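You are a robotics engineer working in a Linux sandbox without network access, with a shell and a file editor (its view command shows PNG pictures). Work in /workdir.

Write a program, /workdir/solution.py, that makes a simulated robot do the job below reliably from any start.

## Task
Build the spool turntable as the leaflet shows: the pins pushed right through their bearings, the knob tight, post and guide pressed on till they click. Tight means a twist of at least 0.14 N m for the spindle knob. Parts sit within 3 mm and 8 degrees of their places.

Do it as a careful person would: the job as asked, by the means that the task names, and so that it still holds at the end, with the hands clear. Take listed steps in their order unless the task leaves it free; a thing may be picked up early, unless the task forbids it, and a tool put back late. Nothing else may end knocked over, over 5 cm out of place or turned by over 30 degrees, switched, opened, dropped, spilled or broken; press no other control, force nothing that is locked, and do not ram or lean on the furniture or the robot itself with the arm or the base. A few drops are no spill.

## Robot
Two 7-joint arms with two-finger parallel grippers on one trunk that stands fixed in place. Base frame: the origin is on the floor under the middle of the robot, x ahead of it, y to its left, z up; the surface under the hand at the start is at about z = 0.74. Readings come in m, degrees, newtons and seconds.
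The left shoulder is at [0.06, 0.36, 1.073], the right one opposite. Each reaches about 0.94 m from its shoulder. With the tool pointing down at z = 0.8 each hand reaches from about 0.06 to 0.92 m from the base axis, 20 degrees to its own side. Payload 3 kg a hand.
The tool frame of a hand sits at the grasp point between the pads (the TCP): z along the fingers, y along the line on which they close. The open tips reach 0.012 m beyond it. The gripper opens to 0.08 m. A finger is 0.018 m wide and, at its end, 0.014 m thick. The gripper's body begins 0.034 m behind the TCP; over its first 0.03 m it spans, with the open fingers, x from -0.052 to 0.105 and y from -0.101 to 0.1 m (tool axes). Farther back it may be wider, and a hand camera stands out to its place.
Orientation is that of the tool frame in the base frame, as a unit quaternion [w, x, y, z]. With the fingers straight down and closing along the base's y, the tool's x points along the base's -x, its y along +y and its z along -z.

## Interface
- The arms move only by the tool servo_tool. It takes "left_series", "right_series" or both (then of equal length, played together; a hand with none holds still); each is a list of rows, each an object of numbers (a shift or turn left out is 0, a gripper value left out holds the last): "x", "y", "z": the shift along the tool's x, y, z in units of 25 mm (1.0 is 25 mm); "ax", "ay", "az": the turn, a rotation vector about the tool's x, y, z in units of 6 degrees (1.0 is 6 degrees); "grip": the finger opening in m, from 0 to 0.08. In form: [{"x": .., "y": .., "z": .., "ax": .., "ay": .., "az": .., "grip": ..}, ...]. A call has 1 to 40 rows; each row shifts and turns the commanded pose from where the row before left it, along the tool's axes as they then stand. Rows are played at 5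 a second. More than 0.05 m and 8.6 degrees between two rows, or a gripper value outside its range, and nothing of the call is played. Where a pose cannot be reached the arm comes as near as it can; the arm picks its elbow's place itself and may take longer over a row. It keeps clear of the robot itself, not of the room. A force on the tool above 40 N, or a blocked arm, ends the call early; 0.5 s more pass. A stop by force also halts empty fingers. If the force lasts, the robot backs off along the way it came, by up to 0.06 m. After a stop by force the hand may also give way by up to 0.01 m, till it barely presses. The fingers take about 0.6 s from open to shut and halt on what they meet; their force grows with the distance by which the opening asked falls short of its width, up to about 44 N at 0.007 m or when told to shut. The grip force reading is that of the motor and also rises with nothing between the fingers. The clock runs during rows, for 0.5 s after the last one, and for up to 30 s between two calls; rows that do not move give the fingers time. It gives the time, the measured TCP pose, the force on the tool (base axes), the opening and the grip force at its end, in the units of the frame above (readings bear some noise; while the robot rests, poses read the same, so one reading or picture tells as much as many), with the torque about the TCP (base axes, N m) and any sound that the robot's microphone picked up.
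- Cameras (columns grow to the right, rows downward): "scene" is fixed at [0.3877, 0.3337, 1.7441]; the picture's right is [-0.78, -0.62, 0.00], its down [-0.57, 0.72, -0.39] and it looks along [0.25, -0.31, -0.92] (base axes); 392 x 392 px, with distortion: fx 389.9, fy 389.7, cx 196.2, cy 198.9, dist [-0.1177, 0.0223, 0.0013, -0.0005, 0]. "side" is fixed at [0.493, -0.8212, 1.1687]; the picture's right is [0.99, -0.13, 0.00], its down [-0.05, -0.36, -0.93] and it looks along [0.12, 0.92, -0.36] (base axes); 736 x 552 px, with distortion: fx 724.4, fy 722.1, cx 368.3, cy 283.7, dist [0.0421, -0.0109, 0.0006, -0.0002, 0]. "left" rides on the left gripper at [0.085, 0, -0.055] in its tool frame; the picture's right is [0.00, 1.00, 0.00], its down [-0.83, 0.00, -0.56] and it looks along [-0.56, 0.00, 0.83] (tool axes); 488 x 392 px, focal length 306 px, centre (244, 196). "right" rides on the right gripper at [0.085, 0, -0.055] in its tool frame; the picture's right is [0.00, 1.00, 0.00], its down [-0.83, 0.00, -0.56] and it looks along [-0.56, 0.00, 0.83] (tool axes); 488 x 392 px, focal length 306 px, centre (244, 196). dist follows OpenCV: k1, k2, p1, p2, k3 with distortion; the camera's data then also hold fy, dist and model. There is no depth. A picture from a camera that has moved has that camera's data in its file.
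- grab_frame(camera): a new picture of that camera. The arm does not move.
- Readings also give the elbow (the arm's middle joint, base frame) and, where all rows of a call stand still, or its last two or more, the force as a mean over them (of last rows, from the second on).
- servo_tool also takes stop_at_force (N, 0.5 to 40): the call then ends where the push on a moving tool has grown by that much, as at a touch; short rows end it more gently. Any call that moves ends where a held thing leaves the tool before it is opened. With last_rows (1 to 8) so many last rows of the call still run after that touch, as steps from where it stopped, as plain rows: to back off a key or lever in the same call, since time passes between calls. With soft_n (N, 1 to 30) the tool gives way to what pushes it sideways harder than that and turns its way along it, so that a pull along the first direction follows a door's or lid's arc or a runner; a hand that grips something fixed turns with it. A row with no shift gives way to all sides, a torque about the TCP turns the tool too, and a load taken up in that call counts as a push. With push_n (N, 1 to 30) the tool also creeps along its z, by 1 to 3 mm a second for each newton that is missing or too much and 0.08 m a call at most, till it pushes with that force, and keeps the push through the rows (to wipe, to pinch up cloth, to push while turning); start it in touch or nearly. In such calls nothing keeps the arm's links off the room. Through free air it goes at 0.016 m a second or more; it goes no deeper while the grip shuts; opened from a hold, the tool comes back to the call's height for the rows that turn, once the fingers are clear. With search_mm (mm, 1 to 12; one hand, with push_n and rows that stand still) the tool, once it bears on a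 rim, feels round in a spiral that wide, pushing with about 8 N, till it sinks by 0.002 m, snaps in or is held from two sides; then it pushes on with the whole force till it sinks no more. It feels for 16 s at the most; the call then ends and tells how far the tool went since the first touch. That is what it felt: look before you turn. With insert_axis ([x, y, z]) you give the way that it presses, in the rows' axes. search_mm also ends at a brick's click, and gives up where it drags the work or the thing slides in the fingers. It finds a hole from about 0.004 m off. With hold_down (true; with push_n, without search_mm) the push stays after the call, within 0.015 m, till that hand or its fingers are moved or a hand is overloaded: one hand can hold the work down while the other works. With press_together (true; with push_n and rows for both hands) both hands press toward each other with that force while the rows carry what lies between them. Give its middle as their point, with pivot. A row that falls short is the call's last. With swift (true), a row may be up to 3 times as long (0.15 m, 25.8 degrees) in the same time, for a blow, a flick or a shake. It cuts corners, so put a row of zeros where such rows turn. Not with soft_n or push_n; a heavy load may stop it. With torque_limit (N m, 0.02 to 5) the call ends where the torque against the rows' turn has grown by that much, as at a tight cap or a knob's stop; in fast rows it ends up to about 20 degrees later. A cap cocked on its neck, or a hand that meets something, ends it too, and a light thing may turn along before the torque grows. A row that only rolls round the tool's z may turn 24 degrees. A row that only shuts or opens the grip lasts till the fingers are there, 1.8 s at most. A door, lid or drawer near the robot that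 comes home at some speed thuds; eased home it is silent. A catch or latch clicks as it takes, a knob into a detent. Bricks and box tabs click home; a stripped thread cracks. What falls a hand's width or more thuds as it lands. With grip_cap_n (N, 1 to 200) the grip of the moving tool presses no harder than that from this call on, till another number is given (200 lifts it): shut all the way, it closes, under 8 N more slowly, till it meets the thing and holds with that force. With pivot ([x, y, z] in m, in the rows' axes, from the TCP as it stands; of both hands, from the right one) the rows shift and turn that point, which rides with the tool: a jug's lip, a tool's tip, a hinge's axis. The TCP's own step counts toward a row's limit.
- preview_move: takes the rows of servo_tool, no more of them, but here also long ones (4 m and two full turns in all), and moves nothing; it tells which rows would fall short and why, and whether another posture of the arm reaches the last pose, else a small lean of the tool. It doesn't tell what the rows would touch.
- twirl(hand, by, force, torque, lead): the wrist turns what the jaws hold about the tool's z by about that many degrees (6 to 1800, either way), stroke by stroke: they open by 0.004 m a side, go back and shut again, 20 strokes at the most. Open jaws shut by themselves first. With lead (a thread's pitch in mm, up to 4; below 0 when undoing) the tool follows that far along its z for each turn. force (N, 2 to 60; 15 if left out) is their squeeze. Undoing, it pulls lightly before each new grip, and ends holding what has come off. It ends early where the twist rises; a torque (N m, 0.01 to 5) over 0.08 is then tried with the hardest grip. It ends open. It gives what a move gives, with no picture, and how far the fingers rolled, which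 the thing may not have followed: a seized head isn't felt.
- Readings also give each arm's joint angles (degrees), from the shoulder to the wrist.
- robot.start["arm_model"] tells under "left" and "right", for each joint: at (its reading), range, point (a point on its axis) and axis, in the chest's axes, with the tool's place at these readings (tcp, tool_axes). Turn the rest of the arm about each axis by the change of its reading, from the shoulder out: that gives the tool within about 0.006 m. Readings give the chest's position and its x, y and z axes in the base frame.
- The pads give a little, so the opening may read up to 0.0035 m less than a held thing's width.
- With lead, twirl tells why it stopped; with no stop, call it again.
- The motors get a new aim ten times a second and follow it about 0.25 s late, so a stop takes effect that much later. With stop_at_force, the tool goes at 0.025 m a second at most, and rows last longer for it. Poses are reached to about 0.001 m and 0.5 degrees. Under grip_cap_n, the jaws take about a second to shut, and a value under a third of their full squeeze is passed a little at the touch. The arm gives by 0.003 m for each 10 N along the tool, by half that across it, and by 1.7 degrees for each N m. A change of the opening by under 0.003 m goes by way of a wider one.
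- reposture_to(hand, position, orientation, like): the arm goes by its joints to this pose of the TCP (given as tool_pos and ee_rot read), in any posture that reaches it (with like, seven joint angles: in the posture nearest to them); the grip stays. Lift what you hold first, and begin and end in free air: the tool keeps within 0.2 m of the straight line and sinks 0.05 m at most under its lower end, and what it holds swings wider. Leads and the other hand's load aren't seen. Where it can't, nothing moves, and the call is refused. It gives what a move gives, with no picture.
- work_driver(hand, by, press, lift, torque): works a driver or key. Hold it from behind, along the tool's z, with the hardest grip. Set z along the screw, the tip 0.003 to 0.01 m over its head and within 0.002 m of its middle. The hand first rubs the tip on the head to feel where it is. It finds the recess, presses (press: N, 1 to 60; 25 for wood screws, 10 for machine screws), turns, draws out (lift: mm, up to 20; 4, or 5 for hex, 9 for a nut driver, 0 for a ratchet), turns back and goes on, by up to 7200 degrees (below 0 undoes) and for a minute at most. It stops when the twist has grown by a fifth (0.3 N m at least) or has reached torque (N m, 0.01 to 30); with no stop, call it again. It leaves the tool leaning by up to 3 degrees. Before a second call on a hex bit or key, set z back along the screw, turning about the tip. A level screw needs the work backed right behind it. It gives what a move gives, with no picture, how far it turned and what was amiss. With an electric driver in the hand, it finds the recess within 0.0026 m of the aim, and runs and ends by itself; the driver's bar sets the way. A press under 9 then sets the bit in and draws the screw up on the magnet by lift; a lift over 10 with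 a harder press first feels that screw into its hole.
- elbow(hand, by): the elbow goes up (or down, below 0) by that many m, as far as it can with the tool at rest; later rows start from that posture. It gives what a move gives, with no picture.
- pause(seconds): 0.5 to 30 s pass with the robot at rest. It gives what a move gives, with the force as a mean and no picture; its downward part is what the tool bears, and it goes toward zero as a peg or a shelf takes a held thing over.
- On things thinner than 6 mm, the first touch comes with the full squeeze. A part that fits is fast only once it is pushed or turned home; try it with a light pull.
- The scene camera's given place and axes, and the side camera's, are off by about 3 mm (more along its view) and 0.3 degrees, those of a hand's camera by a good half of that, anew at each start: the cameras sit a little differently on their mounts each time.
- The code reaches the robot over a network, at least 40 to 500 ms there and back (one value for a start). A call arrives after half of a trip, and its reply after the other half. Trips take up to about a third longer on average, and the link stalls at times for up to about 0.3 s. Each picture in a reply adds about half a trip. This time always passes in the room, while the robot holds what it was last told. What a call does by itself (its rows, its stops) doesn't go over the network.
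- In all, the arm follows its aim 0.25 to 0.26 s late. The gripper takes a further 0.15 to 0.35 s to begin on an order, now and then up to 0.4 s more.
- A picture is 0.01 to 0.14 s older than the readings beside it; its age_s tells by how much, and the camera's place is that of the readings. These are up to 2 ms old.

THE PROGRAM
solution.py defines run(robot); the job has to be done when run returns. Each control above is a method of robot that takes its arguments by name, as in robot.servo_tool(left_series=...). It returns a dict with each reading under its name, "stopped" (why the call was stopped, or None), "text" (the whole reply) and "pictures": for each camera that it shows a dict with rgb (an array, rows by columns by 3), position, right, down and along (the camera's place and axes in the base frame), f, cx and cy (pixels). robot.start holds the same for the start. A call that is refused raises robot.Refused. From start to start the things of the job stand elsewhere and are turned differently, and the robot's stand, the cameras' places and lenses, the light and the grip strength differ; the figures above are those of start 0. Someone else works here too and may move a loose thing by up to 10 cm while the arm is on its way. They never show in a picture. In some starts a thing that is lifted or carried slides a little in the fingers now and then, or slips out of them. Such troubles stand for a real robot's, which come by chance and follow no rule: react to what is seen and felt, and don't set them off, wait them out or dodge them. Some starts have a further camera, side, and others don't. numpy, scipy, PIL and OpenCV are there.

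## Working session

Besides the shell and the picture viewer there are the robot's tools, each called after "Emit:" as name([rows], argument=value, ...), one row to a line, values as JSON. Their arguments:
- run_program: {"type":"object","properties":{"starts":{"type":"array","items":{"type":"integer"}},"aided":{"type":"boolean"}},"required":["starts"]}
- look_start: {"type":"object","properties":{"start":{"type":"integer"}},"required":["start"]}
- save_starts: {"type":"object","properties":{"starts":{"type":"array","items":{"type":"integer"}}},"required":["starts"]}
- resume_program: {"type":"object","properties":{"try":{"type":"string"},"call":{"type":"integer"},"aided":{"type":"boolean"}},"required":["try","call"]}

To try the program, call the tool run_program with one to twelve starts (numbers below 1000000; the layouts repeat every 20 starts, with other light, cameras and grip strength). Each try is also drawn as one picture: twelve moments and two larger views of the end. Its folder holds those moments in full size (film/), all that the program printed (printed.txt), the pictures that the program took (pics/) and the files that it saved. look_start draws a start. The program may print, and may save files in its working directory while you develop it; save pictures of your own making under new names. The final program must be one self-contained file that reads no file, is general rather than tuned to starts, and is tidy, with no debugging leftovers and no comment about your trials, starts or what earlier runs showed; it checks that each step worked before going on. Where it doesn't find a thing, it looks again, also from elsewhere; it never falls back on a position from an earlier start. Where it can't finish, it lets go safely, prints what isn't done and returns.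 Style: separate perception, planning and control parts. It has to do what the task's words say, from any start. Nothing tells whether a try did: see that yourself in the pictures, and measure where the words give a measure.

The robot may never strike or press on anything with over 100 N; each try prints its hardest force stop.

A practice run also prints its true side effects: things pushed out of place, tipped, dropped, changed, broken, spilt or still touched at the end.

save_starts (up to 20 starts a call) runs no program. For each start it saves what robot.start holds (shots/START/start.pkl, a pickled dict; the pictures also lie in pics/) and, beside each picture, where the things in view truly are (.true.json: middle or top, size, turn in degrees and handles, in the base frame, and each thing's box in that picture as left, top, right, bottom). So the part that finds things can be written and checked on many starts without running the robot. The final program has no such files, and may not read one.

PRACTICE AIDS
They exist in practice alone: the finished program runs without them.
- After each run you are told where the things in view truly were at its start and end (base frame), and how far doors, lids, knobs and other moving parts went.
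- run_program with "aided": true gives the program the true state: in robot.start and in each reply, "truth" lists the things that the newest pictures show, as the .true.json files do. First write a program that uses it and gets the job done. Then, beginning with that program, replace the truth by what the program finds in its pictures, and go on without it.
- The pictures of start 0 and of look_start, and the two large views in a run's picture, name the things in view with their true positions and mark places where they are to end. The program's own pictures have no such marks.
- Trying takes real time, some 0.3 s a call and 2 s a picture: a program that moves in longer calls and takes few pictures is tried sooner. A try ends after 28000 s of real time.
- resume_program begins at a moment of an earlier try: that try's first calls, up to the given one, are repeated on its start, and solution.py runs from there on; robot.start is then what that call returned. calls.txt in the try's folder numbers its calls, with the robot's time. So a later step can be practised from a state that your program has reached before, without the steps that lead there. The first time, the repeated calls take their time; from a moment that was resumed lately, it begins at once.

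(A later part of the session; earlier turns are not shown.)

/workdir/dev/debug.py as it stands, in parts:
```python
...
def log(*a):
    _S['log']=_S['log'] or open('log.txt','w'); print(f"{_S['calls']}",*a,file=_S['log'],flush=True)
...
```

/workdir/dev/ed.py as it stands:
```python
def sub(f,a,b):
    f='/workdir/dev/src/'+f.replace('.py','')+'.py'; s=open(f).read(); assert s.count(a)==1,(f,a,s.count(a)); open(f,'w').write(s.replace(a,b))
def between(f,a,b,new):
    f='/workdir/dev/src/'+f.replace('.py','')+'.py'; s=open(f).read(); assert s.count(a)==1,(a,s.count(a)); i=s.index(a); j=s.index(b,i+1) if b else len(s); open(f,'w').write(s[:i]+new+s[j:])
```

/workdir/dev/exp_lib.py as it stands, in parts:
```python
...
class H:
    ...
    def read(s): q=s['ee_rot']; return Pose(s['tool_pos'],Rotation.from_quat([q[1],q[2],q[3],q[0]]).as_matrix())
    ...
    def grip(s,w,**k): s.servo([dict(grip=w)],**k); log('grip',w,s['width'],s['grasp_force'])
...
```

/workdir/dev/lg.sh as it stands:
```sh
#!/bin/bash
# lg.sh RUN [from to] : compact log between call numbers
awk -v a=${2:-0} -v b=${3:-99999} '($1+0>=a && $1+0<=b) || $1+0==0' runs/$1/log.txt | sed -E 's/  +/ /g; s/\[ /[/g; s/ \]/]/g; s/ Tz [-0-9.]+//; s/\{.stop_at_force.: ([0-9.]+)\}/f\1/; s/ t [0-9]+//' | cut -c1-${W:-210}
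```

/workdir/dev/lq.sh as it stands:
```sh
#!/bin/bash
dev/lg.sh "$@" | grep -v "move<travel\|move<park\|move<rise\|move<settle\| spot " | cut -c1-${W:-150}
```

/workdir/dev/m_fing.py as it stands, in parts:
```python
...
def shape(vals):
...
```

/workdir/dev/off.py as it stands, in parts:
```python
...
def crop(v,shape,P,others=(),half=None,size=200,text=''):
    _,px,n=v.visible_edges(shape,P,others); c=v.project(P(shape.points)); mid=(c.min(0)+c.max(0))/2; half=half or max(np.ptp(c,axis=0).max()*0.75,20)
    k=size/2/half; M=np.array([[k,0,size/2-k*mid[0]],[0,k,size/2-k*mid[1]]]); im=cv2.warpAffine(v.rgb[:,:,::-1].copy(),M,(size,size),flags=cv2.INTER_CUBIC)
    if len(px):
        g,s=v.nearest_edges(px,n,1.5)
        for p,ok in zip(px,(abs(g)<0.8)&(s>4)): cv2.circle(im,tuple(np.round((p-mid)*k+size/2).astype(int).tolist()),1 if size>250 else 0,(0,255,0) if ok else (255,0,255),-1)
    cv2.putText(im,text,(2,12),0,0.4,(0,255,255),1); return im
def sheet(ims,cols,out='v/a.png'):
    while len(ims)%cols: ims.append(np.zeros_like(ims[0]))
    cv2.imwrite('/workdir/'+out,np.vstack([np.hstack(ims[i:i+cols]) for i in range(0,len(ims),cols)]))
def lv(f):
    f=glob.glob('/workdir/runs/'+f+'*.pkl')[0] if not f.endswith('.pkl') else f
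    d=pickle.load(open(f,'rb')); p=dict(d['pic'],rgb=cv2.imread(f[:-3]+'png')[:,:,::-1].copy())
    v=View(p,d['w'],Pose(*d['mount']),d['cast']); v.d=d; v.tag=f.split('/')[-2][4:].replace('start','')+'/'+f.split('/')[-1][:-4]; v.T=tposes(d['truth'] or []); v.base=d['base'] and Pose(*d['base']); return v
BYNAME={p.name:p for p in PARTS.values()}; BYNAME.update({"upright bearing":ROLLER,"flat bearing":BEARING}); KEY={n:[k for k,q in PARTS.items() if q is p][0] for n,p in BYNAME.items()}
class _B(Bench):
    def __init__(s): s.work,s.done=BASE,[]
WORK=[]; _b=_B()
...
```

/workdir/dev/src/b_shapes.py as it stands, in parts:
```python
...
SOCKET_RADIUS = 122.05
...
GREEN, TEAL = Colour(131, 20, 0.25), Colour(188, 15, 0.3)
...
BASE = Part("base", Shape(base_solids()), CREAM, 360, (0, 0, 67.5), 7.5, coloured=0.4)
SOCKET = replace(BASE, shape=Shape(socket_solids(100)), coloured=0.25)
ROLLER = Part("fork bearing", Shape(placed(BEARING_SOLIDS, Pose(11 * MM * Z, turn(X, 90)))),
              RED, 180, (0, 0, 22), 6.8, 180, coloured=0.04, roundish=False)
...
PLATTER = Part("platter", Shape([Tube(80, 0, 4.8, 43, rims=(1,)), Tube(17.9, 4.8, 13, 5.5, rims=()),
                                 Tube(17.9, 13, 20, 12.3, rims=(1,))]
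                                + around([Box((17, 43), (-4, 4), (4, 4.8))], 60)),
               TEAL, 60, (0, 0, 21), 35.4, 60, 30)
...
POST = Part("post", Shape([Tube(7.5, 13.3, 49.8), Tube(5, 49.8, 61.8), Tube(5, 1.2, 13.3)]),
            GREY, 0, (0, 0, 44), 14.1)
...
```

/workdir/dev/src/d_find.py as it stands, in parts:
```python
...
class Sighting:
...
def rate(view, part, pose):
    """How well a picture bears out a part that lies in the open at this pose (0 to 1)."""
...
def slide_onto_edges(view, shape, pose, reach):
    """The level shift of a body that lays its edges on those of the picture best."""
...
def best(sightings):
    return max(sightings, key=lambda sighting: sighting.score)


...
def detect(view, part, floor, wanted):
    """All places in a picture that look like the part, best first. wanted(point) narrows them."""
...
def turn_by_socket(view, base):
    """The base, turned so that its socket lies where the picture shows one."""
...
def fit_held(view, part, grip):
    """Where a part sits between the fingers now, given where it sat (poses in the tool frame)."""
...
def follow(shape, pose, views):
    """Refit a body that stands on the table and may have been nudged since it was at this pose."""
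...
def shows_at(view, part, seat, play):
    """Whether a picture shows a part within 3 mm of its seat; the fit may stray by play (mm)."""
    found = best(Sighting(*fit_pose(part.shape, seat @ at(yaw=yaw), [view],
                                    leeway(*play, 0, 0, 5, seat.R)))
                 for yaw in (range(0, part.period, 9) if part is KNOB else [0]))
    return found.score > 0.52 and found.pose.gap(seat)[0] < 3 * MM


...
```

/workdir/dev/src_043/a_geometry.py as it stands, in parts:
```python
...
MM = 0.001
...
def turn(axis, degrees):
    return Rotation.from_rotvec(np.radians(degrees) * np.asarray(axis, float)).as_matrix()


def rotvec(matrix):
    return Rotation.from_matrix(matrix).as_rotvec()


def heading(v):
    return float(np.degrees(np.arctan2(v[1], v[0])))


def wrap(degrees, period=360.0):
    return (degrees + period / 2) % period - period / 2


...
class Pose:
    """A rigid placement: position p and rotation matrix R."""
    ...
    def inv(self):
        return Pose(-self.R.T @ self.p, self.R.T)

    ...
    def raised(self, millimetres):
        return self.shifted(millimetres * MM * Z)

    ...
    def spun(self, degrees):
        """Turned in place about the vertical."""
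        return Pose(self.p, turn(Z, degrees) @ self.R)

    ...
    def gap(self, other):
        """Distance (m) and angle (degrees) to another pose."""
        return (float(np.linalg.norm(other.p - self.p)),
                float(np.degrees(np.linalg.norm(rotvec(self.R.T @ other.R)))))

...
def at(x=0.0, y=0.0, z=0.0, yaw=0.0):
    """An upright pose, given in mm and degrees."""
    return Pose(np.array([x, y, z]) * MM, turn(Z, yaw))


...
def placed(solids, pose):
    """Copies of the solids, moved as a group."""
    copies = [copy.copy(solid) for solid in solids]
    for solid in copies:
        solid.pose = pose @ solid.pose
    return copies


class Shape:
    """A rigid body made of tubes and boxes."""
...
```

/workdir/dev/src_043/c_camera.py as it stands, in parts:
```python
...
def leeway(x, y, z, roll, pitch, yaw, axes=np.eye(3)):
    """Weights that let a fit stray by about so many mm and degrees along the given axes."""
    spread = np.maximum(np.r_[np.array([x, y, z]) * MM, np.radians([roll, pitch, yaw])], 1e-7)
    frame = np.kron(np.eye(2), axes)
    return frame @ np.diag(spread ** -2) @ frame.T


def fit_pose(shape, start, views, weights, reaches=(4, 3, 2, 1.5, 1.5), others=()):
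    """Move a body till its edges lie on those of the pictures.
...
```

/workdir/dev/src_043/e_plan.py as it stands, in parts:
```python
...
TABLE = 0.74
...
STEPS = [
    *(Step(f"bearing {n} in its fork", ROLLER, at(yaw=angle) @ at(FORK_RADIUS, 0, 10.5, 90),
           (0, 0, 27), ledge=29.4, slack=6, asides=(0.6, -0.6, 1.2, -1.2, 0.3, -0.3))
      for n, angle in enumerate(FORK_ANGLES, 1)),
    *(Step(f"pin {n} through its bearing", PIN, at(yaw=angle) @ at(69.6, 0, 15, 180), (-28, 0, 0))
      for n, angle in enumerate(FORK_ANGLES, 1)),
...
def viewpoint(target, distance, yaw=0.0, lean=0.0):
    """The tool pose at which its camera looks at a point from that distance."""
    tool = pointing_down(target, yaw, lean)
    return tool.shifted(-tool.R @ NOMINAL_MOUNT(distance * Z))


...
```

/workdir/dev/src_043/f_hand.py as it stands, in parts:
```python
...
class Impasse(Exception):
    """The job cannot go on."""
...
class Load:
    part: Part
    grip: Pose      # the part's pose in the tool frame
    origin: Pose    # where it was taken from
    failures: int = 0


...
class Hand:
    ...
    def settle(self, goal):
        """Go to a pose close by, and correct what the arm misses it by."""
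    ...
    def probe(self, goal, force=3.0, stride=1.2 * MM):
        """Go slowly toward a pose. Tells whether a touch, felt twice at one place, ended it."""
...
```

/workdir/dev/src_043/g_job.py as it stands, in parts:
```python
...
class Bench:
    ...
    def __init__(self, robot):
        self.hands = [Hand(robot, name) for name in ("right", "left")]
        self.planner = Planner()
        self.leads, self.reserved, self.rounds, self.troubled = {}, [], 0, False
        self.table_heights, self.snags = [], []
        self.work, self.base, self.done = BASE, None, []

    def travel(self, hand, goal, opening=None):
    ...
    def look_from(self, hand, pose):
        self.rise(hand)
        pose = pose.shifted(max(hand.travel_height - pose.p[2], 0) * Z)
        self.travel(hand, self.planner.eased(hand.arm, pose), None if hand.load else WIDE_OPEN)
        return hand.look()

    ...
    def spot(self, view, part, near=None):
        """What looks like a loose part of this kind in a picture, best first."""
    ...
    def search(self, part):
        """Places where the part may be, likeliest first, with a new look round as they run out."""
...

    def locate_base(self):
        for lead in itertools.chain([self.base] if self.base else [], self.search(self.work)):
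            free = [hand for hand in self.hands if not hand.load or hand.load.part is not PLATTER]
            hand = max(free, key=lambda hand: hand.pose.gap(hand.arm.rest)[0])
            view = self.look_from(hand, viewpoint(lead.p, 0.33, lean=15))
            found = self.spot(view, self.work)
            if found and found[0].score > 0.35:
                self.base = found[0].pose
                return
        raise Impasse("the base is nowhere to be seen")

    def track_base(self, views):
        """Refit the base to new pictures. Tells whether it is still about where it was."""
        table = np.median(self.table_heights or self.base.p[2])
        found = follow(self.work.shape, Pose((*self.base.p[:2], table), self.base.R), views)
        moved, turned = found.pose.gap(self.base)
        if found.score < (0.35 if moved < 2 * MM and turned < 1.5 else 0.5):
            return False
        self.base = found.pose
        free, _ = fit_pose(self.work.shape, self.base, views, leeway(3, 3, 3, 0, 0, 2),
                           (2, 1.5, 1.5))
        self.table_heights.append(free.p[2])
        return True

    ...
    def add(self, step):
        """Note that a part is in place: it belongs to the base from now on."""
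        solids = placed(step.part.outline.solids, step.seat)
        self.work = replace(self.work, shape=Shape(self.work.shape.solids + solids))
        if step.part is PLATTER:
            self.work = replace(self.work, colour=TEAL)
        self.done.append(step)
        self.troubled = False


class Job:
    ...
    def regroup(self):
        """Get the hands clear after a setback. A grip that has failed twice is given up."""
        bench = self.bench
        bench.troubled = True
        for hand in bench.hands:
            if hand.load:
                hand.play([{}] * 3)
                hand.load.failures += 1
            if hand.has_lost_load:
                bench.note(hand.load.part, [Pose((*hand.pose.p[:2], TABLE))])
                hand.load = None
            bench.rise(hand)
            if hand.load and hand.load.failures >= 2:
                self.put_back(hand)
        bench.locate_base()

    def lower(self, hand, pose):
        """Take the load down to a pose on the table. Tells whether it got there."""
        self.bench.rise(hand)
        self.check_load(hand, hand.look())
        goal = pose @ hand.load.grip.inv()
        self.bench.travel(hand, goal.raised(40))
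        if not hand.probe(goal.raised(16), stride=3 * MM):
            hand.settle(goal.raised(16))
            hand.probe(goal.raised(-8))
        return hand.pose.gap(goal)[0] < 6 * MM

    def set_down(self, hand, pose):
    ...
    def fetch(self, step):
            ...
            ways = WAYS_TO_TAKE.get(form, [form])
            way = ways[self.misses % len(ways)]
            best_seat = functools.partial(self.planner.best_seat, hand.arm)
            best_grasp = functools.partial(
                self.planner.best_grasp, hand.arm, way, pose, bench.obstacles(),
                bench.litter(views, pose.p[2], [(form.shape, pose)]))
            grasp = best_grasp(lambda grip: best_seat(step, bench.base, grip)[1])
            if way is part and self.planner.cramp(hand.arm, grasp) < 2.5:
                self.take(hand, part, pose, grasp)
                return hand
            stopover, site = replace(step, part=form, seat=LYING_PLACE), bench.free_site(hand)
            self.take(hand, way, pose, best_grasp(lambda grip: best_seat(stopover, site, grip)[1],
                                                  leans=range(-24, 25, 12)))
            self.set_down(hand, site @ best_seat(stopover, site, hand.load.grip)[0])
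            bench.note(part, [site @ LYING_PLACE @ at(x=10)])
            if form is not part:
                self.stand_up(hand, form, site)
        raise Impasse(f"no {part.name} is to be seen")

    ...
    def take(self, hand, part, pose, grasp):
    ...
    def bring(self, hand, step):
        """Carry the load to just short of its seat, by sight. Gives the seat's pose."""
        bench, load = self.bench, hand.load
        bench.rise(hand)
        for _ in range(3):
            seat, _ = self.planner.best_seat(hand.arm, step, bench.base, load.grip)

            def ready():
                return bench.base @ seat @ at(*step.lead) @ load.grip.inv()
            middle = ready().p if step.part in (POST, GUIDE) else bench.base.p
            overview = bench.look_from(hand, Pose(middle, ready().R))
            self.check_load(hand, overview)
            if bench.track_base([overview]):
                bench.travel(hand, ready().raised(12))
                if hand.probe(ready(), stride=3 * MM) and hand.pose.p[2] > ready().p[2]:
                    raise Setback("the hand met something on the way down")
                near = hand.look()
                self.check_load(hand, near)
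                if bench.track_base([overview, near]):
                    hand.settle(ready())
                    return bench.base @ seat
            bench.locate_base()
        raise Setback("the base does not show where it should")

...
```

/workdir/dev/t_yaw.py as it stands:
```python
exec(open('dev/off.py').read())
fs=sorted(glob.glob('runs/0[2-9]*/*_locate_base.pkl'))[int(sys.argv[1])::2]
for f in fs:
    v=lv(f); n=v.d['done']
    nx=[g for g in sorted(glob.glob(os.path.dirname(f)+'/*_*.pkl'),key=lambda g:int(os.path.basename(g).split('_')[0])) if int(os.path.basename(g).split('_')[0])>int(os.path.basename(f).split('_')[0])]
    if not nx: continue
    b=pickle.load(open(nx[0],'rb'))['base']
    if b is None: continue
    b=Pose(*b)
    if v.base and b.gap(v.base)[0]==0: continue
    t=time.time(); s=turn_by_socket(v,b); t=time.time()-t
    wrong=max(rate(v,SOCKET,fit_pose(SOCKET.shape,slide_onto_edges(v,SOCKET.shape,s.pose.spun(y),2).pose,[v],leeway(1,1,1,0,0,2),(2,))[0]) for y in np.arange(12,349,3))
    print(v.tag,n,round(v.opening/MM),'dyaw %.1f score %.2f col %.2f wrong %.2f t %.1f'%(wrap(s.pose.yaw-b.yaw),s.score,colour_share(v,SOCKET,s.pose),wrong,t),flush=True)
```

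```bash
cd /workdir; cat > /tmp/t.py <<'E'
exec(open('dev/off.py').read())
ims=[]
for t in ['14/400','5/158','5/286','5/281','12/338','10/221','41/486','70/416','71/434','70/522']:
    s,c=t.split('/')
    v=lv(sorted(glob.glob(f'/workdir/runs/*_start{s}/{c}_locate_base.pkl'))[-1]); b=v.base
    w=WORK[v.d['done']]
    b=detect(v,w,TABLE+3*MM,lambda p:True)[0].pose
    r=turn_by_socket(v,b)
    ims.append(crop(v,SOCKET.shape,r.pose,half=60,size=300,text=f'{t} {r.score:.2f}'))
sheet(ims,5)
E
python3 /tmp/t.py
```

```text
(no output)
```

View /workdir/v/a.png

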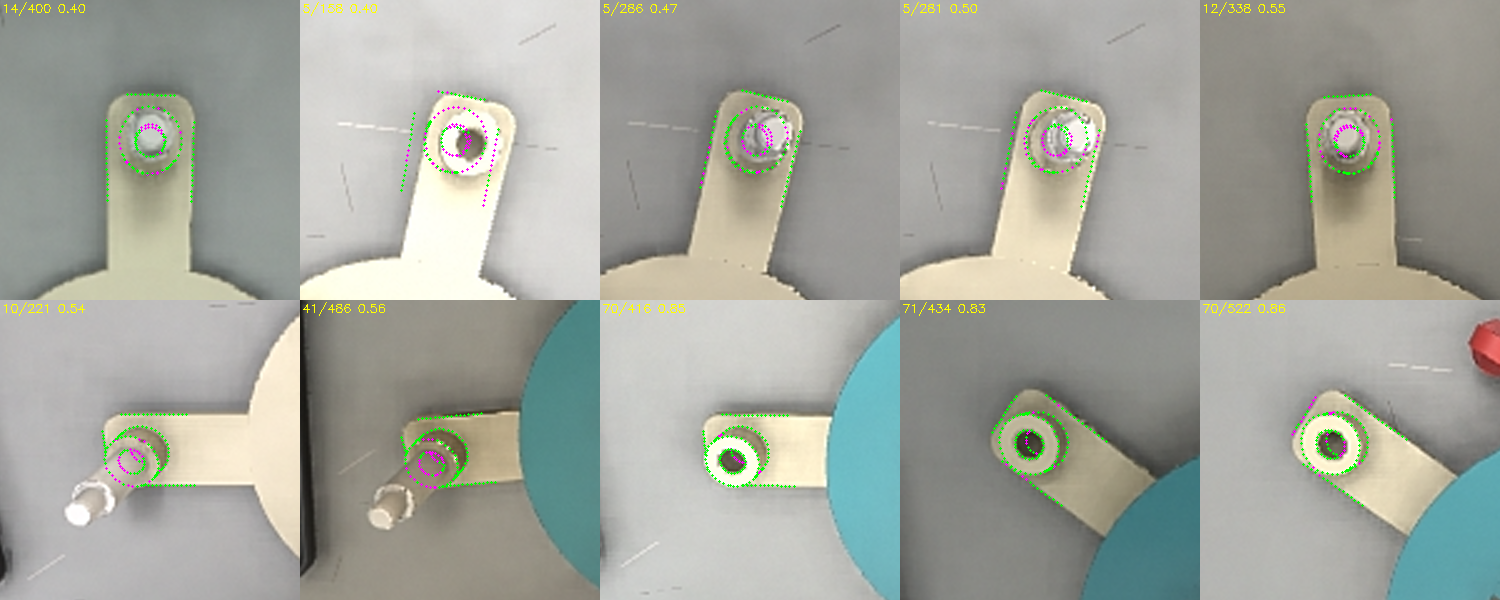

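```bash
cd /workdir; sed -i 's/Shape(socket_solids(100)), coloured=0.25)/Shape(socket_solids(100)), coloured=0)/' dev/src/b_shapes.py
(OMP_NUM_THREADS=1 timeout 570 python3 dev/t_yaw.py 0 > /tmp/y0 2>&1 & OMP_NUM_THREADS=1 timeout 570 python3 dev/t_yaw.py 1 > /tmp/y1 2>&1; wait); cat /tmp/y0 /tmp/y1 > /tmp/y; wc -l /tmp/y; echo dyaw; awk '$5>1.5||$5<-1.5' /tmp/y; echo low; sort -k7 -n /tmp/y | head -6; echo wrong; sort -k11 -n /tmp/y | tail -12; awk '{print $7-$11}' /tmp/y | sort -n | head -5
```

```text
312 /tmp/y
dyaw
17/433_locate_base 9 80 dyaw -23.5 score 0.81 col 1.00 wrong 0.20 t 0.4
31/405_locate_base 9 80 dyaw 166.4 score 0.82 col 1.00 wrong 0.09 t 0.4
51/433_locate_base 9 79 dyaw -81.5 score 0.84 col 1.00 wrong 0.11 t 0.4
5/281_locate_base 3 80 dyaw -2.1 score 0.49 col 0.53 wrong 0.16 t 0.4
68/434_locate_base 9 80 dyaw 156.2 score 0.83 col 1.00 wrong 0.18 t 0.4
46/432_locate_base 9 80 dyaw 169.4 score 0.83 col 0.99 wrong 0.25 t 0.4
38/339_locate_base 7 80 dyaw 159.2 score 0.85 col 1.00 wrong 0.11 t 0.4
70/416_locate_base 9 80 dyaw -144.9 score 0.85 col 0.47 wrong 0.34 t 0.4
70/522_locate_base 10 14 dyaw -98.5 score 0.86 col 0.98 wrong 0.25 t 0.4
low
14/400_locate_base 3 80 dyaw 0.1 score 0.40 col 0.51 wrong 0.23 t 0.5
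5/286_locate_base 3 80 dyaw 0.2 score 0.47 col 0.58 wrong 0.15 t 0.4
5/333_locate_base 3 80 dyaw -0.1 score 0.47 col 0.49 wrong 0.15 t 0.4
5/284_locate_base 3 80 dyaw 0.2 score 0.48 col 0.57 wrong 0.16 t 0.4
5/281_locate_base 3 80 dyaw -2.1 score 0.49 col 0.53 wrong 0.16 t 0.4
14/373_locate_base 3 80 dyaw -0.0 score 0.50 col 0.47 wrong 0.19 t 0.5
wrong
76/407_locate_base 9 80 dyaw -0.0 score 0.85 col 1.00 wrong 0.25 t 0.4
42/237_locate_base 1 80 dyaw 0.0 score 0.86 col 1.00 wrong 0.26 t 0.4
49/415_locate_base 9 80 dyaw 0.0 score 0.81 col 1.00 wrong 0.26 t 0.4
54/378_locate_base 8 80 dyaw -0.0 score 0.95 col 1.00 wrong 0.26 t 0.4
69/298_locate_base 8 79 dyaw 0.0 score 0.85 col 1.00 wrong 0.26 t 0.4
69/408_locate_base 9 80 dyaw -0.1 score 0.82 col 1.00 wrong 0.26 t 0.4
42/286_locate_base 1 80 dyaw 0.1 score 0.87 col 1.00 wrong 0.27 t 0.4
49/026_locate_base 0 80 dyaw 0.0 score 0.84 col 1.00 wrong 0.27 t 0.4
70/545_locate_base 10 80 dyaw 0.1 score 0.87 col 0.79 wrong 0.27 t 0.4
10/221_locate_base 3 80 dyaw -0.0 score 0.54 col 0.82 wrong 0.28 t 0.4
70/467_locate_base 10 14 dyaw 0.0 score 0.89 col 0.61 wrong 0.30 t 0.4
70/416_locate_base 9 80 dyaw -144.9 score 0.85 col 0.47 wrong 0.34 t 0.4
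0.17
0.26
0.29
0.31
0.32
```

```bash
cd /workdir; cat > /tmp/e.py <<'E'
exec(open('/workdir/dev/ed.py').read())
between('d_find','def turn_by_socket','def lies_on','''def turn_by_socket(view, socket, base):
    """The base, which is otherwise nearly round, turned to where the picture shows its socket."""
    starts = sorted((slide_onto_edges(view, socket.shape, base.spun(yaw), 2)
                     for yaw in np.arange(0, 360, 1.5)), key=lambda start: -start.score)
    poses = [fit_pose(socket.shape, start.pose, [view], leeway(1, 1, 1, 0, 0, 2), (2, 1.5))[0]
             for start in starts[:12]]
    found = best(Sighting(pose, rate(view, socket, pose)) for pose in poses)
    yaw = heading(found.pose(SOCKET_RADIUS * MM * X) - base.p)
    return Sighting(Pose(base.p, turn(Z, yaw)), found.score)


''')
between('d_find','def fit_held','def follow','''def fit_held(view, part, grip):
    """Where a part sits between the fingers now, given where it sat (poses in the tool frame)."""
    def fit(change, *play):
        pose, support = fit_pose(part.shape, view.tool @ change @ grip, [view],
                                 leeway(*play, view.tool.R), (3, 2, 1.5, 1.5))
        return Sighting(view.tool.inv() @ pose, support)
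    still = fit(Pose(), 0.5, 0.4, 0.1, 0, 0, 0)
    if part is ROLLER:  # seen edge on, it shows too little to tell how deep it sits
        return still
    slid = best(fit(at(z=slide), 0.15, 0.4, 2, 0, 1.5, 0)
                for slide in np.arange(-3, 23 if part is POST else 11, 1.5))
    drift, slide = (still.pose.p - grip.p)[0] / MM, (slid.pose.p - grip.p)[2] / MM
    has_slid = abs(slide) > 1.4 and slid.score > still.score + 0.08 - 0.03 * drift ** 2
    found = slid if has_slid else still
    if part is POST:
        swung = best(fit(Pose(R=turn(Y, angle)), 0.5, 0.4, 0.5, 0, 2, 0)
                     for angle in range(-15, 16, 2))
        if swung.score > found.score + 0.12:
            return swung
    return found


''')
E
python3 /tmp/e.py; cat > /tmp/t.py <<'E'
exec(open('dev/off.py').read())
fs=sorted(glob.glob('runs/0[2-9]*/*_bring.pkl')+glob.glob('runs/044*/*_lower.pkl'))
S=[];n=0
for f in fs[int(sys.argv[1])::2]:
    d=pickle.load(open(f,'rb'))
    if not d['load'] or d['load'][0] not in('post','guide'): continue
    v=lv(f); g=Pose(*d['load'][1]); part=BYNAME[d['load'][0]]
    s=fit_held(v,part,g); dd=(s.pose.p-g.p)/MM; a=np.degrees(rotvec(s.pose.R@g.R.T))[1]; n+=1
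    if abs(dd).max()>1 or abs(a)>1: print(v.tag,part.name,dd,round(a,1),round(s.score,2),flush=True)
    if d['done']>=10 and v.tool.p[2]>0.855:
        v.held=[(part.shape,v.tool@s.pose)]
        b=follow(WORK[d['done']].shape,v.base,[v]).pose
        so=SOCKET if d['done']==10 else replace(SOCKET,shape=Shape(SOCKET.shape.solids+placed(POST.shape.solids,STEPS[10].seat)))
        S.append((round(rate(v,so,b),2),v.tag,d['done']))
print(n,len(S),sorted(S)[:14])
E
(OMP_NUM_THREADS=1 timeout 570 python3 /tmp/t.py 0 > /tmp/y0 2>&1 & OMP_NUM_THREADS=1 timeout 570 python3 /tmp/t.py 1 > /tmp/y1 2>&1; wait); cat /tmp/y0 /tmp/y1
```

```text
16/625_bring guide [-0.02 -0.    3.57] -0.8 0.92
42/236_bring post [ 0.41  0.02 -0.15] 1.4 0.85
10/186_bring post [ 0.47 -0.09 -0.2 ] 1.2 0.7
10/285_bring guide [1.15 0.14 0.07] -0.0 0.7
6/181_bring post [ 0.58  0.01 -0.22] 1.5 0.93
70/457_lower post [ 7.99  0.43 -0.86] 10.6 0.85
71/427_bring post [ 0.02 -0.15 16.88] 0.5 0.64
118 52 [(0.0, '70/457_lower', 10), (0.0, '70/511_lower', 10), (0.03, '46/451_bring', 10), (0.06, '13/431_bring', 10), (0.12, '70/434_bring', 10), (0.39, '17/452_bring', 10), (0.51, '66/439_bring', 11), (0.52, '4/454_bring', 11), (0.53, '51/487_bring', 11), (0.55, '52/443_bring', 11), (0.56, '68/485_bring', 11), (0.57, '63/447_bring', 11), (0.58, '65/438_bring', 11), (0.59, '60/451_bring', 11)]
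42/349_bring post [0.01 0.03 1.76] 1.1 0.8
10/189_bring post [ 0.48  0.04 -0.19] 1.2 0.84
70/491_lower post [ 0.   -0.36 -3.68] -0.5 0.44
70/524_bring post [ 0.01 -0.05  1.87] 0.6 0.77
71/436_bring post [0.01 0.03 8.47] 0.4 0.76
118 49 [(0.0, '70/491_lower', 10), (0.03, '51/451_bring', 10), (0.03, '70/524_bring', 10), (0.03, '70/534_lower', 10), (0.04, '31/424_bring', 10), (0.05, '68/453_bring', 10), (0.23, '46/455_bring', 10), (0.5, '55/447_bring', 11), (0.51, '55/418_bring', 10), (0.52, '48/430_bring', 11), (0.52, '76/456_bring', 11), (0.54, '39/582_bring', 11), (0.54, '78/431_bring', 11), (0.54, '79/441_bring', 11)]
```

```bash
cd /workdir; cat > /tmp/t.py <<'E'
exec(open('dev/off.py').read())
ims=[]
for t in ['17/452','46/455','13/431','55/418','55/447','66/439']:
    s,c=t.split('/')
    v=lv(sorted(glob.glob(f'/workdir/runs/*_start{s}/{c}_bring.pkl'))[-1]); d=v.d
    g=Pose(*d['load'][1]); part=BYNAME[d['load'][0]]
    v.held=[(part.shape,v.tool@g)]
    f=follow(WORK[d['done']].shape,v.base,[v]); b=f.pose
    so=SOCKET if d['done']==10 else replace(SOCKET,shape=Shape(SOCKET.shape.solids+placed(POST.shape.solids,STEPS[10].seat)))
    ims.append(crop(v,so.shape,b,half=100,size=300,text=f'{t} {rate(v,so,b):.2f} follow {f.score:.2f}'))
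sheet(ims,3)
E
python3 /tmp/t.py; W=150 dev/lq.sh 042_start68 430 470
```

```text
430 > r bear_down<tighten 35 {'push_n': 20, 'torque_limit': 0.26} STOP [464. 74.2 807.1]|-158 F [-0.1 -0.1 0.3] w 28.2 37 ['stopped in row 20 (right h
431 . r set_opening<release 1 [463.9 74.2 807.1]|-158 F [0.9 0.7 0.] w 37.4 0 
436 follow [461.2 73.2 740.1]|-51 d [0.4 0.6 -0.] 2.2 0.58
436 STEP post clicked into its socket
441 refine post [610.8 286.3 746.3]|0 0.69 
441 refine post [579.2 311.4 752.]|0 0.14 
441 refine post [610.8 286.3 746.3]|0 0.68 
441 grasp plan [610.8 286.3 790.3]|15 lean 0 cramp 0.0
443 take [610.5 286.1 746.3]|0 d [-0.4 -0.1 0.] 0.0 0.77
444 > l probe<reach_down 4 f3.0 [609.5 286.3 804.]|15 F [0.2 0.1 1.] w 25.5 0 
447 settle err [0.4 -0.3 -0.2]
448 > l probe<reach_down 7 f3.0 [610.9 286.6 790.6]|15 F [1. 0.6 0.3] w 25.5 0 
449 . l set_opening<grasp 1 [610.9 286.6 790.6]|15 F [1.2 0.1 0.] w 16.7 0 
450 . l set_opening<grasp 1 [610.9 286.6 790.6]|15 F [0.2 -0.9 -0.8] w 13.7 37 
453 held post [0.8 0.1 44.4] d [0.2 0.1 0.] [-0. -0. 0.] 0.67
453 follow [461.3 72.3 740.1]|-51 d [0.2 -0.9 -0.] 0.5 0.23
457 held post [0.5 0. 44.4] d [-0.3 -0. 0.] [-0. -0. -0.] 0.57
457 follow [461.8 71.8 740.1]|103 d [-0.4 -0.3 0.] -0.0 0.67
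459 > l probe<bring 5 f3.0 [436.1 191.5 810.1]|-17 F [0.8 0. -0.2] w 13.9 37 
460 held post [0.6 0. 44.4] d [0.1 -0. 0.] [-0. -0. 0.] 0.56
460 follow [461.8 71.9 740.1]|103 d [-0.1 0.1 -0.] 0.1 0.66
463 settle err [-0.3 0.3 0.3]
464 > l probe<sink 18 f3.0 STOP [435.2 191.1 793.2]|-17 F [0. -0.3 -1.8] w 13.9 37 ['heard: snap']
465 > l probe<sink 4 f3.0 STOP [435.3 191.2 793.]|-17 F [-0.9 0.8 1.] w 13.9 37 
466 > l probe<click_on 9 f12 STOP [435.3 191.1 793.]|-17 F [0.3 -0.3 0.4] w 13.9 37 
467 > l probe<click_on 8 f12 STOP [435.4 191. 793.]|-17 F [-1.4 0.2 -0.4] w 13.9 37 
468 . l set_opening<release 1 [435.4 191.1 792.9]|-17 F [-0.1 0.1 -0.3] w 23.0 0 
```

View /workdir/v/a.png

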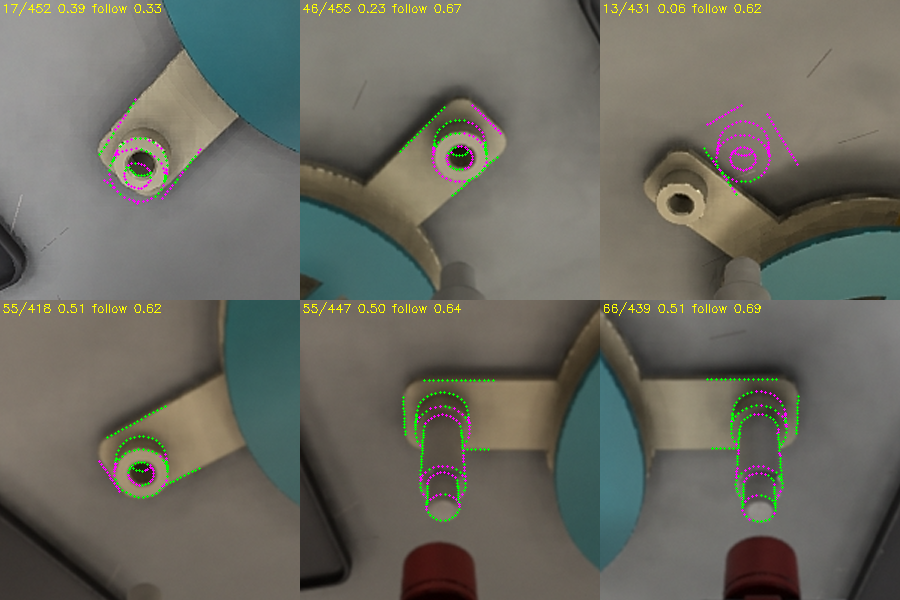

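```bash
cd /workdir; cat > /tmp/e.py <<'E'
exec(open('/workdir/dev/ed.py').read())
sub('g_job','''        self.work, self.base, self.done = BASE, None, []
''','''        self.work, self.socket, self.base, self.done = BASE, SOCKET, None, []
''')
between('g_job','    def locate_base','    def track_base','''    def locate_base(self):
        for lead in itertools.chain([self.base] if self.base else [], self.search(self.work)):
            free = [hand for hand in self.hands if not hand.load or hand.load.part is not PLATTER]
            hand = max(free, key=lambda hand: hand.pose.gap(hand.arm.rest)[0])
            for aside in (0, 90, -90):
                view = self.look_from(hand, viewpoint(lead.p, 0.33, lean=15) @ at(y=aside))
                found = self.spot(view, self.work)
                if not found or found[0].score < 0.35:
                    break
                lead = found[0].pose
                turned = turn_by_socket(view, self.socket, lead)
                as_before = self.base and turned.pose.gap(self.base)[1] < 5
                if turned.score > (0.3 if as_before else 0.45):
                    self.base = turned.pose
                    return
        raise Impasse("the base is nowhere to be seen")

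''')
sub('g_job','''            self.work = replace(self.work, colour=TEAL)
''','''            self.work = replace(self.work, colour=TEAL)
        if step.part is POST:
            self.socket = replace(SOCKET, shape=Shape(SOCKET.shape.solids + solids))
''')
sub('g_job','''            if bench.track_base([overview]):
''','''            if bench.track_base([overview]) and (
                    step.part is not POST or shows_at(overview, SOCKET, bench.base, (1, 1, 1))):
''')
sub('g_job','''        """Take the load down to a pose on the table. Tells whether it got there."""''','''        """Take the load down to a pose on the table. Tells whether it came to rest there."""''')
sub('g_job','''        if not hand.probe(goal.raised(16), stride=3 * MM):
            hand.settle(goal.raised(16))
            hand.probe(goal.raised(-8))
        return hand.pose.gap(goal)[0] < 6 * MM
''','''        if hand.probe(goal.raised(16), stride=3 * MM):
            return False
        hand.settle(goal.raised(16))
        return hand.probe(goal.raised(-8)) and hand.pose.gap(goal)[0] < 6 * MM
''')
sub('g_job','''        """Get the hands clear after a setback. A grip that has failed twice is given up."""''','''        """Get the hands clear after a setback. Only a grip for fitting gets a second try."""''')
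sub('g_job','''            if hand.load and hand.load.failures >= 2:
''','''            if hand.load and (hand.load.failures >= 2 or not hand.load.for_fitting):
''')
sub('g_job','''                self.take(hand, part, pose, grasp)
                return hand
''','''                self.take(hand, part, pose, grasp)
                hand.load.for_fitting = True
                return hand
''')
sub('f_hand','''    failures: int = 0
''','''    for_fitting: bool = False
    failures: int = 0
''')
E
python3 /tmp/e.py; sed -i 's/s.work,s.done=BASE,\[\]/s.work,s.socket,s.done=BASE,SOCKET,[]/' dev/off.py; sed -i 's/turn_by_socket(v,b)/turn_by_socket(v,_b.socket if n>10 else SOCKET,b)/' dev/t_yaw.py
cat > /tmp/t.py <<'E'
exec(open('dev/off.py').read())
S=[]
for f in sorted(glob.glob('runs/0[2-9]*/*_bring.pkl')):
    d=pickle.load(open(f,'rb'))
    if not d['load'] or d['load'][0]!='post' or d['done']!=10: continue
    v=lv(f); g=Pose(*d['load'][1])
    if v.tool.p[2]>0.855:
        v.held=[(POST.shape,v.tool@g)]
        b=follow(WORK[d['done']].shape,v.base,[v]).pose
        p,s=fit_pose(SOCKET.shape,b,[v],leeway(1,1,1,0,0,5,b.R))
        S.append((round(s,2),v.tag,round(np.linalg.norm(p(SOCKET_RADIUS*MM*X)-b(SOCKET_RADIUS*MM*X))/MM,1),shows_at(v,SOCKET,b,(1,1,1))))
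print(len(S),*sorted(S)[:14],sep='\n')
# socket with post in place
for t in ['14/400','5/286','5/281','12/338','10/221','41/486','5/333','14/373']:
    s,c=t.split('/')
    v=lv(sorted(glob.glob(f'/workdir/runs/*_start{s}/{c}_locate_base.pkl'))[-1])
    b=detect(v,WORK[v.d['done']],TABLE+3*MM,lambda p:True)[0].pose
    r=turn_by_socket(v,_b.socket,b); print(t,round(r.score,2),round(wrap(r.pose.yaw-b.yaw),1))
E
python3 /tmp/t.py; grep -h "spot base" runs/04[0-4]*/log.txt | awk '{print $NF}' | tr -d "']" | sort -n | head -20 | tr '\n' ' '
```

```text
53
(0.0, '51/451_bring', np.float64(0.0), False)
(0.12, '31/424_bring', np.float64(1.9), False)
(0.12, '68/453_bring', np.float64(1.4), False)
(0.14, '13/431_bring', np.float64(0.1), False)
(0.16, '46/451_bring', np.float64(0.2), False)
(0.24, '70/434_bring', np.float64(0.3), False)
(0.36, '70/524_bring', np.float64(1.3), False)
(0.42, '17/452_bring', np.float64(0.5), False)
(0.74, '55/418_bring', np.float64(0.6), True)
(0.76, '66/409_bring', np.float64(0.2), True)
(0.78, '68/457_bring', np.float64(0.1), True)
(0.8, '48/403_bring', np.float64(0.3), True)
(0.82, '16/548_bring', np.float64(0.4), True)
(0.82, '47/450_bring', np.float64(0.4), True)
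14/400 0.51 -0.2
5/286 0.62 -0.2
5/281 0.66 -0.3
12/338 0.63 -0.2
10/221 0.65 0.1
41/486 0.7 0.1
5/333 0.71 -0.0
14/373 0.56 0.1
0.44 0.46 0.47 0.48 0.48 0.49 0.49 0.50 0.50 0.51 0.51 0.51 0.51 0.52 0.52 0.52 0.53 0.54 0.54 0.54 
```

```bash
cd /workdir; cat > dev/t_margins.py <<'E'
import glob,re,sys,collections
import numpy as np
R=collections.defaultdict(list)
for f in sorted(sum([glob.glob(f'runs/{r}_*/log.txt') for r in sys.argv[1:]],[])):
    tag=f.split('/')[1].replace('_start','/'); step='init'; ref={}
    for l in open(f):
        w=l.split()
        if len(w)<2: continue
        if w[1]=='STEP': step=w[2]+('-hub' if 'hub' in l and w[2]=='bearing' else '')
        if w[1] in('follow','take','shows_at','held'): R[w[1],step].append((float(w[-1]),tag,w[0]))
        if w[1]=='refine':
            s=float(re.search(r'\|-?\d+ ([\d.]+)',l).group(1)); ref[step,w[0]]=max(ref.get((step,w[0]),0),s)
    for (st,c),s in ref.items(): R['refine',st].append((s,tag,c))
for k,v in sorted(R.items()):
    v.sort(); print(*k,len(v),'med',v[len(v)//2][0],*[f'{s}@{t}:{c}' for s,t,c in v[:4]])
E
python3 dev/t_margins.py 042 044
```

```text
follow bearing 181 med 0.75 0.59@042/66:109 0.63@042/68:43 0.64@042/66:47 0.64@042/68:71
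follow bearing-hub 60 med 0.68 0.58@042/68:314 0.59@042/66:272 0.59@044/73:333 0.59@044/76:282
follow collar 60 med 0.71 0.56@044/73:367 0.58@042/62:314 0.58@042/62:317 0.62@044/70:331
follow guide 60 med 0.71 0.64@042/68:485 0.65@042/63:447 0.65@042/68:488 0.65@044/79:441
follow knob 60 med 0.72 0.57@044/73:396 0.58@042/68:436 0.58@044/78:330 0.59@044/73:393
follow pin 244 med 0.75 0.41@044/77:144 0.53@044/76:193 0.54@042/68:208 0.56@042/67:285
follow platter 62 med 0.66 0.43@044/79:246 0.44@044/79:243 0.5@042/60:252 0.58@042/60:255
follow post 68 med 0.73 0.23@042/68:453 0.51@044/70:437 0.54@044/70:527 0.57@044/70:434
held bearing 123 med 0.89 0.44@042/68:68 0.56@042/61:43 0.56@042/67:198 0.57@042/62:40
held bearing-hub 40 med 0.85 0.62@044/77:261 0.73@044/75:284 0.74@044/77:264 0.75@044/79:269
held collar 40 med 0.56 0.4@042/62:317 0.43@044/73:364 0.45@042/61:299 0.48@044/78:298
held guide 40 med 0.9 0.43@042/68:485 0.56@044/75:459 0.62@042/68:488 0.65@042/60:451
held knob 40 med 0.61 0.4@042/67:483 0.41@042/67:480 0.5@044/73:396 0.51@044/73:393
held pin 182 med 0.67 0.07@044/75:173 0.28@042/67:308 0.28@044/76:193 0.29@042/68:245
held platter 42 med 0.59 0.32@042/60:252 0.36@044/73:303 0.41@042/60:255 0.45@044/73:306
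held post 52 med 0.65 0.36@042/66:409 0.38@042/66:412 0.38@044/71:427 0.43@044/79:414
refine bearing 67 med 0.55 0@042/60:91 0@042/66:90 0@044/76:69 0.2@044/73:109
refine bearing-hub 20 med 0.84 0.7@042/68:300 0.81@044/74:249 0.82@042/62:268 0.82@044/78:254
refine collar 21 med 0.71 0.61@042/60:303 0.63@042/69:304 0.64@042/66:289 0.66@042/69:293
refine guide 20 med 0.64 0.55@042/68:475 0.55@044/79:429 0.56@042/62:442 0.58@042/63:437
refine knob 20 med 0.57 0.47@042/64:342 0.48@044/73:381 0.48@044/78:316 0.51@042/65:317
refine pin 62 med 0.57 0.4@044/76:132 0.41@044/76:201 0.43@044/76:166 0.45@042/68:117
refine platter 22 med 0.64 0.54@042/62:242 0.58@042/68:272 0.61@044/79:231 0.62@042/60:240
refine post 21 med 0.69 0.58@042/69:415 0.64@042/63:410 0.65@042/66:399 0.66@042/65:398
take bearing 63 med 0.82 0.57@044/76:75 0.6@042/67:187 0.61@042/68:32 0.65@042/60:32
take bearing-hub 20 med 0.81 0.62@044/73:320 0.65@042/63:263 0.67@044/76:269 0.68@042/68:302
take collar 21 med 0.73 0.0@042/69:295 0.62@044/73:354 0.64@042/60:305 0.67@042/65:292
take guide 20 med 0.8 0.72@042/66:430 0.75@044/71:456 0.76@042/62:444 0.76@042/68:477
take knob 20 med 0.66 0.61@042/66:318 0.61@044/73:383 0.62@042/64:344 0.62@044/71:333
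take pin 62 med 0.9 0.74@042/68:185 0.74@044/77:154 0.76@042/60:206 0.78@044/76:168
take platter 22 med 0.66 0.08@042/65:221 0.35@044/73:294 0.56@042/62:244 0.58@044/78:227
take post 22 med 0.79 0.69@042/66:401 0.7@044/76:416 0.73@044/73:461 0.73@044/75:418
```

```bash
cd /workdir; W=150 dev/lq.sh 044_start73 288 303;  W=150 dev/lq.sh 044_start75 166 192;  W=200 dev/lg.sh 044_start76 128 132 | grep "spot\|refine"; cat > /tmp/t.py <<'E'
exec(open('dev/off.py').read())
ims=[]
for t in ['044_start73/292','044_start73/294','044_start75/173','044_start76/130','044_start76/132','044_start79/243']:
    v=lv(t); im=v.rgb[:,:,::-1].copy(); cv2.putText(im,t,(2,12),0,0.5,(0,255,255),1); ims.append(im)
sheet(ims,3)
E
python3 /tmp/t.py
```

```text
288 follow [628.8 179.5 739.7]|-162 d [-0.9 0.6 0.] 0.3 0.75
288 STEP platter on the spindle
292 refine platter [630.7 -106.1 745.5]|46 0.63 
292 refine platter [630.7 -106.1 745.5]|46 0.63 
292 grasp plan [630.7 -106.1 766.5]|-104 lean 0 cramp 0.0
294 take [630.3 -106.6 745.5]|46 d [-0.4 -0.4 0.] 0.0 0.35
295 > l probe<reach_down 5 f3.0 [629.5 -106.6 779.6]|-104 F [0.3 0. -0.3] w 46.8 0 
297 settle err [-0.5 -0. -0.5]
298 > l probe<reach_down 7 f3.0 [630.9 -107.2 766.6]|-104 F [0.1 -0.1 0.6] w 46.8 0 
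299 . l set_opening<grasp 1 [631.1 -106.2 766.8]|-104 F [-1. -0.8 -0.3] w 38.1 0 
300 . l set_opening<grasp 1 [631.1 -106.1 766.6]|-104 F [0. -1. 0.8] w 34.9 41 
303 held platter [-0.6 -0.1 20.9] d [0.1 -0.1 -0.3] [0. 0. -0.] 0.36
303 follow [628.7 179.8 739.7]|-162 d [-0. 0.3 0.] -0.1 0.58
166 . l set_opening<grasp 1 [445.7 460.3 761.4]|-5 F [-0.1 -0.2 -0.5] w 13.4 28 
169 held pin [-2. 0.1 15.5] d [-0.6 0.1 -0.] [0. -0. -0.] 0.69
169 follow [518.2 103.8 739.9]|-94 d [-0.1 -0.2 -0.] -0.1 0.73
171 > l probe<bring 6 f3.0 STOP [525. 204.6 768.3]|-94 F [0.1 -0.2 0.9] w 13.4 29 
172 > l probe<bring 1 f3.0 [525. 204.6 768.3]|-94 F [0.4 0.4 0.3] w 13.4 29 
173 held pin [-2. 0.1 15.5] d [0. -0. 0.] [-0. -0. 0.] 0.07
173 follow [518.2 103.8 739.9]|-94 d [-0. -0. -0.] -0.0 0.65
175 settle err [0.4 0.1 -0.]
176 . l move<slide_in 1 [526. 200.1 770.3]|-94 F [-1. -0.1 -0.1] w 13.4 29 
177 . l move<slide_in 1 [524.3 197.6 770.2]|-94 F [0.4 -0.4 -0.5] w 13.4 29 
178 > l probe<slide_in 6 f3.0 [522.9 191.4 770.9]|-94 F [-0.6 0.7 -0.6] w 13.4 29 
179 > l probe<slide_in 4 f3.0 STOP [523.2 191.8 770.1]|-94 F [-0.9 -0.3 -0.3] w 13.4 29 
180 > l probe<slide_in 3 f3.0 STOP [523.9 191.7 769.9]|-94 F [-0.3 0.2 -0.2] w 13.4 30 
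181 > l bear_down<slide 13 {'push_n': 3} [523.5 175.2 770.]|-94 F [-0.7 1.6 3.3] w 13.4 29 
182 . l bear_down<slide 1 [523.4 174.9 770.]|-94 F [0.4 -0.5 1.] w 13.4 29 
183 > l probe<slide_in 2 f3.0 STOP [523. 173.5 770.2]|-94 F [0.2 0.3 0.5] w 13.4 28 
184 > l probe<slide_in 1 f3.0 [523.1 173.6 770.2]|-94 F [0.7 -0.1 -0.1] w 13.4 29 
185 held pin [-2.1 0. 15.5] d [-0.1 -0. 0.] [-0. 0. 0.] 0.55
185 follow [517.6 101. 739.9]|-94 d [-0.7 -2.8 0.] 0.2 0.69
186 . l set_opening<release 1 [522.8 173.6 770.4]|-94 F [0.2 0.5 0.2] w 22.2 0 
189 > l probe<reach_down 2 f3.0 [521.8 161.2 787.2]|-4 F [-0.4 0.7 0.6] w 52.3 0 
192 settle err [0.4 -0.9 0.4]
130 spot pin 130_look ['[556.6 398. 743.9]|-2 0.53', '[557.1 341.3 743.7]|-1 0.37']
132 spot pin 130_look ['[556.6 398. 743.9]|-2 0.53']
132 refine pin [555.2 399. 746.1]|-1 0.4 
132 spot pin 132_look ['[556.5 400. 744.1]|1 0.55']
132 refine pin [555.2 399. 746.1]|-1 0.4 
```

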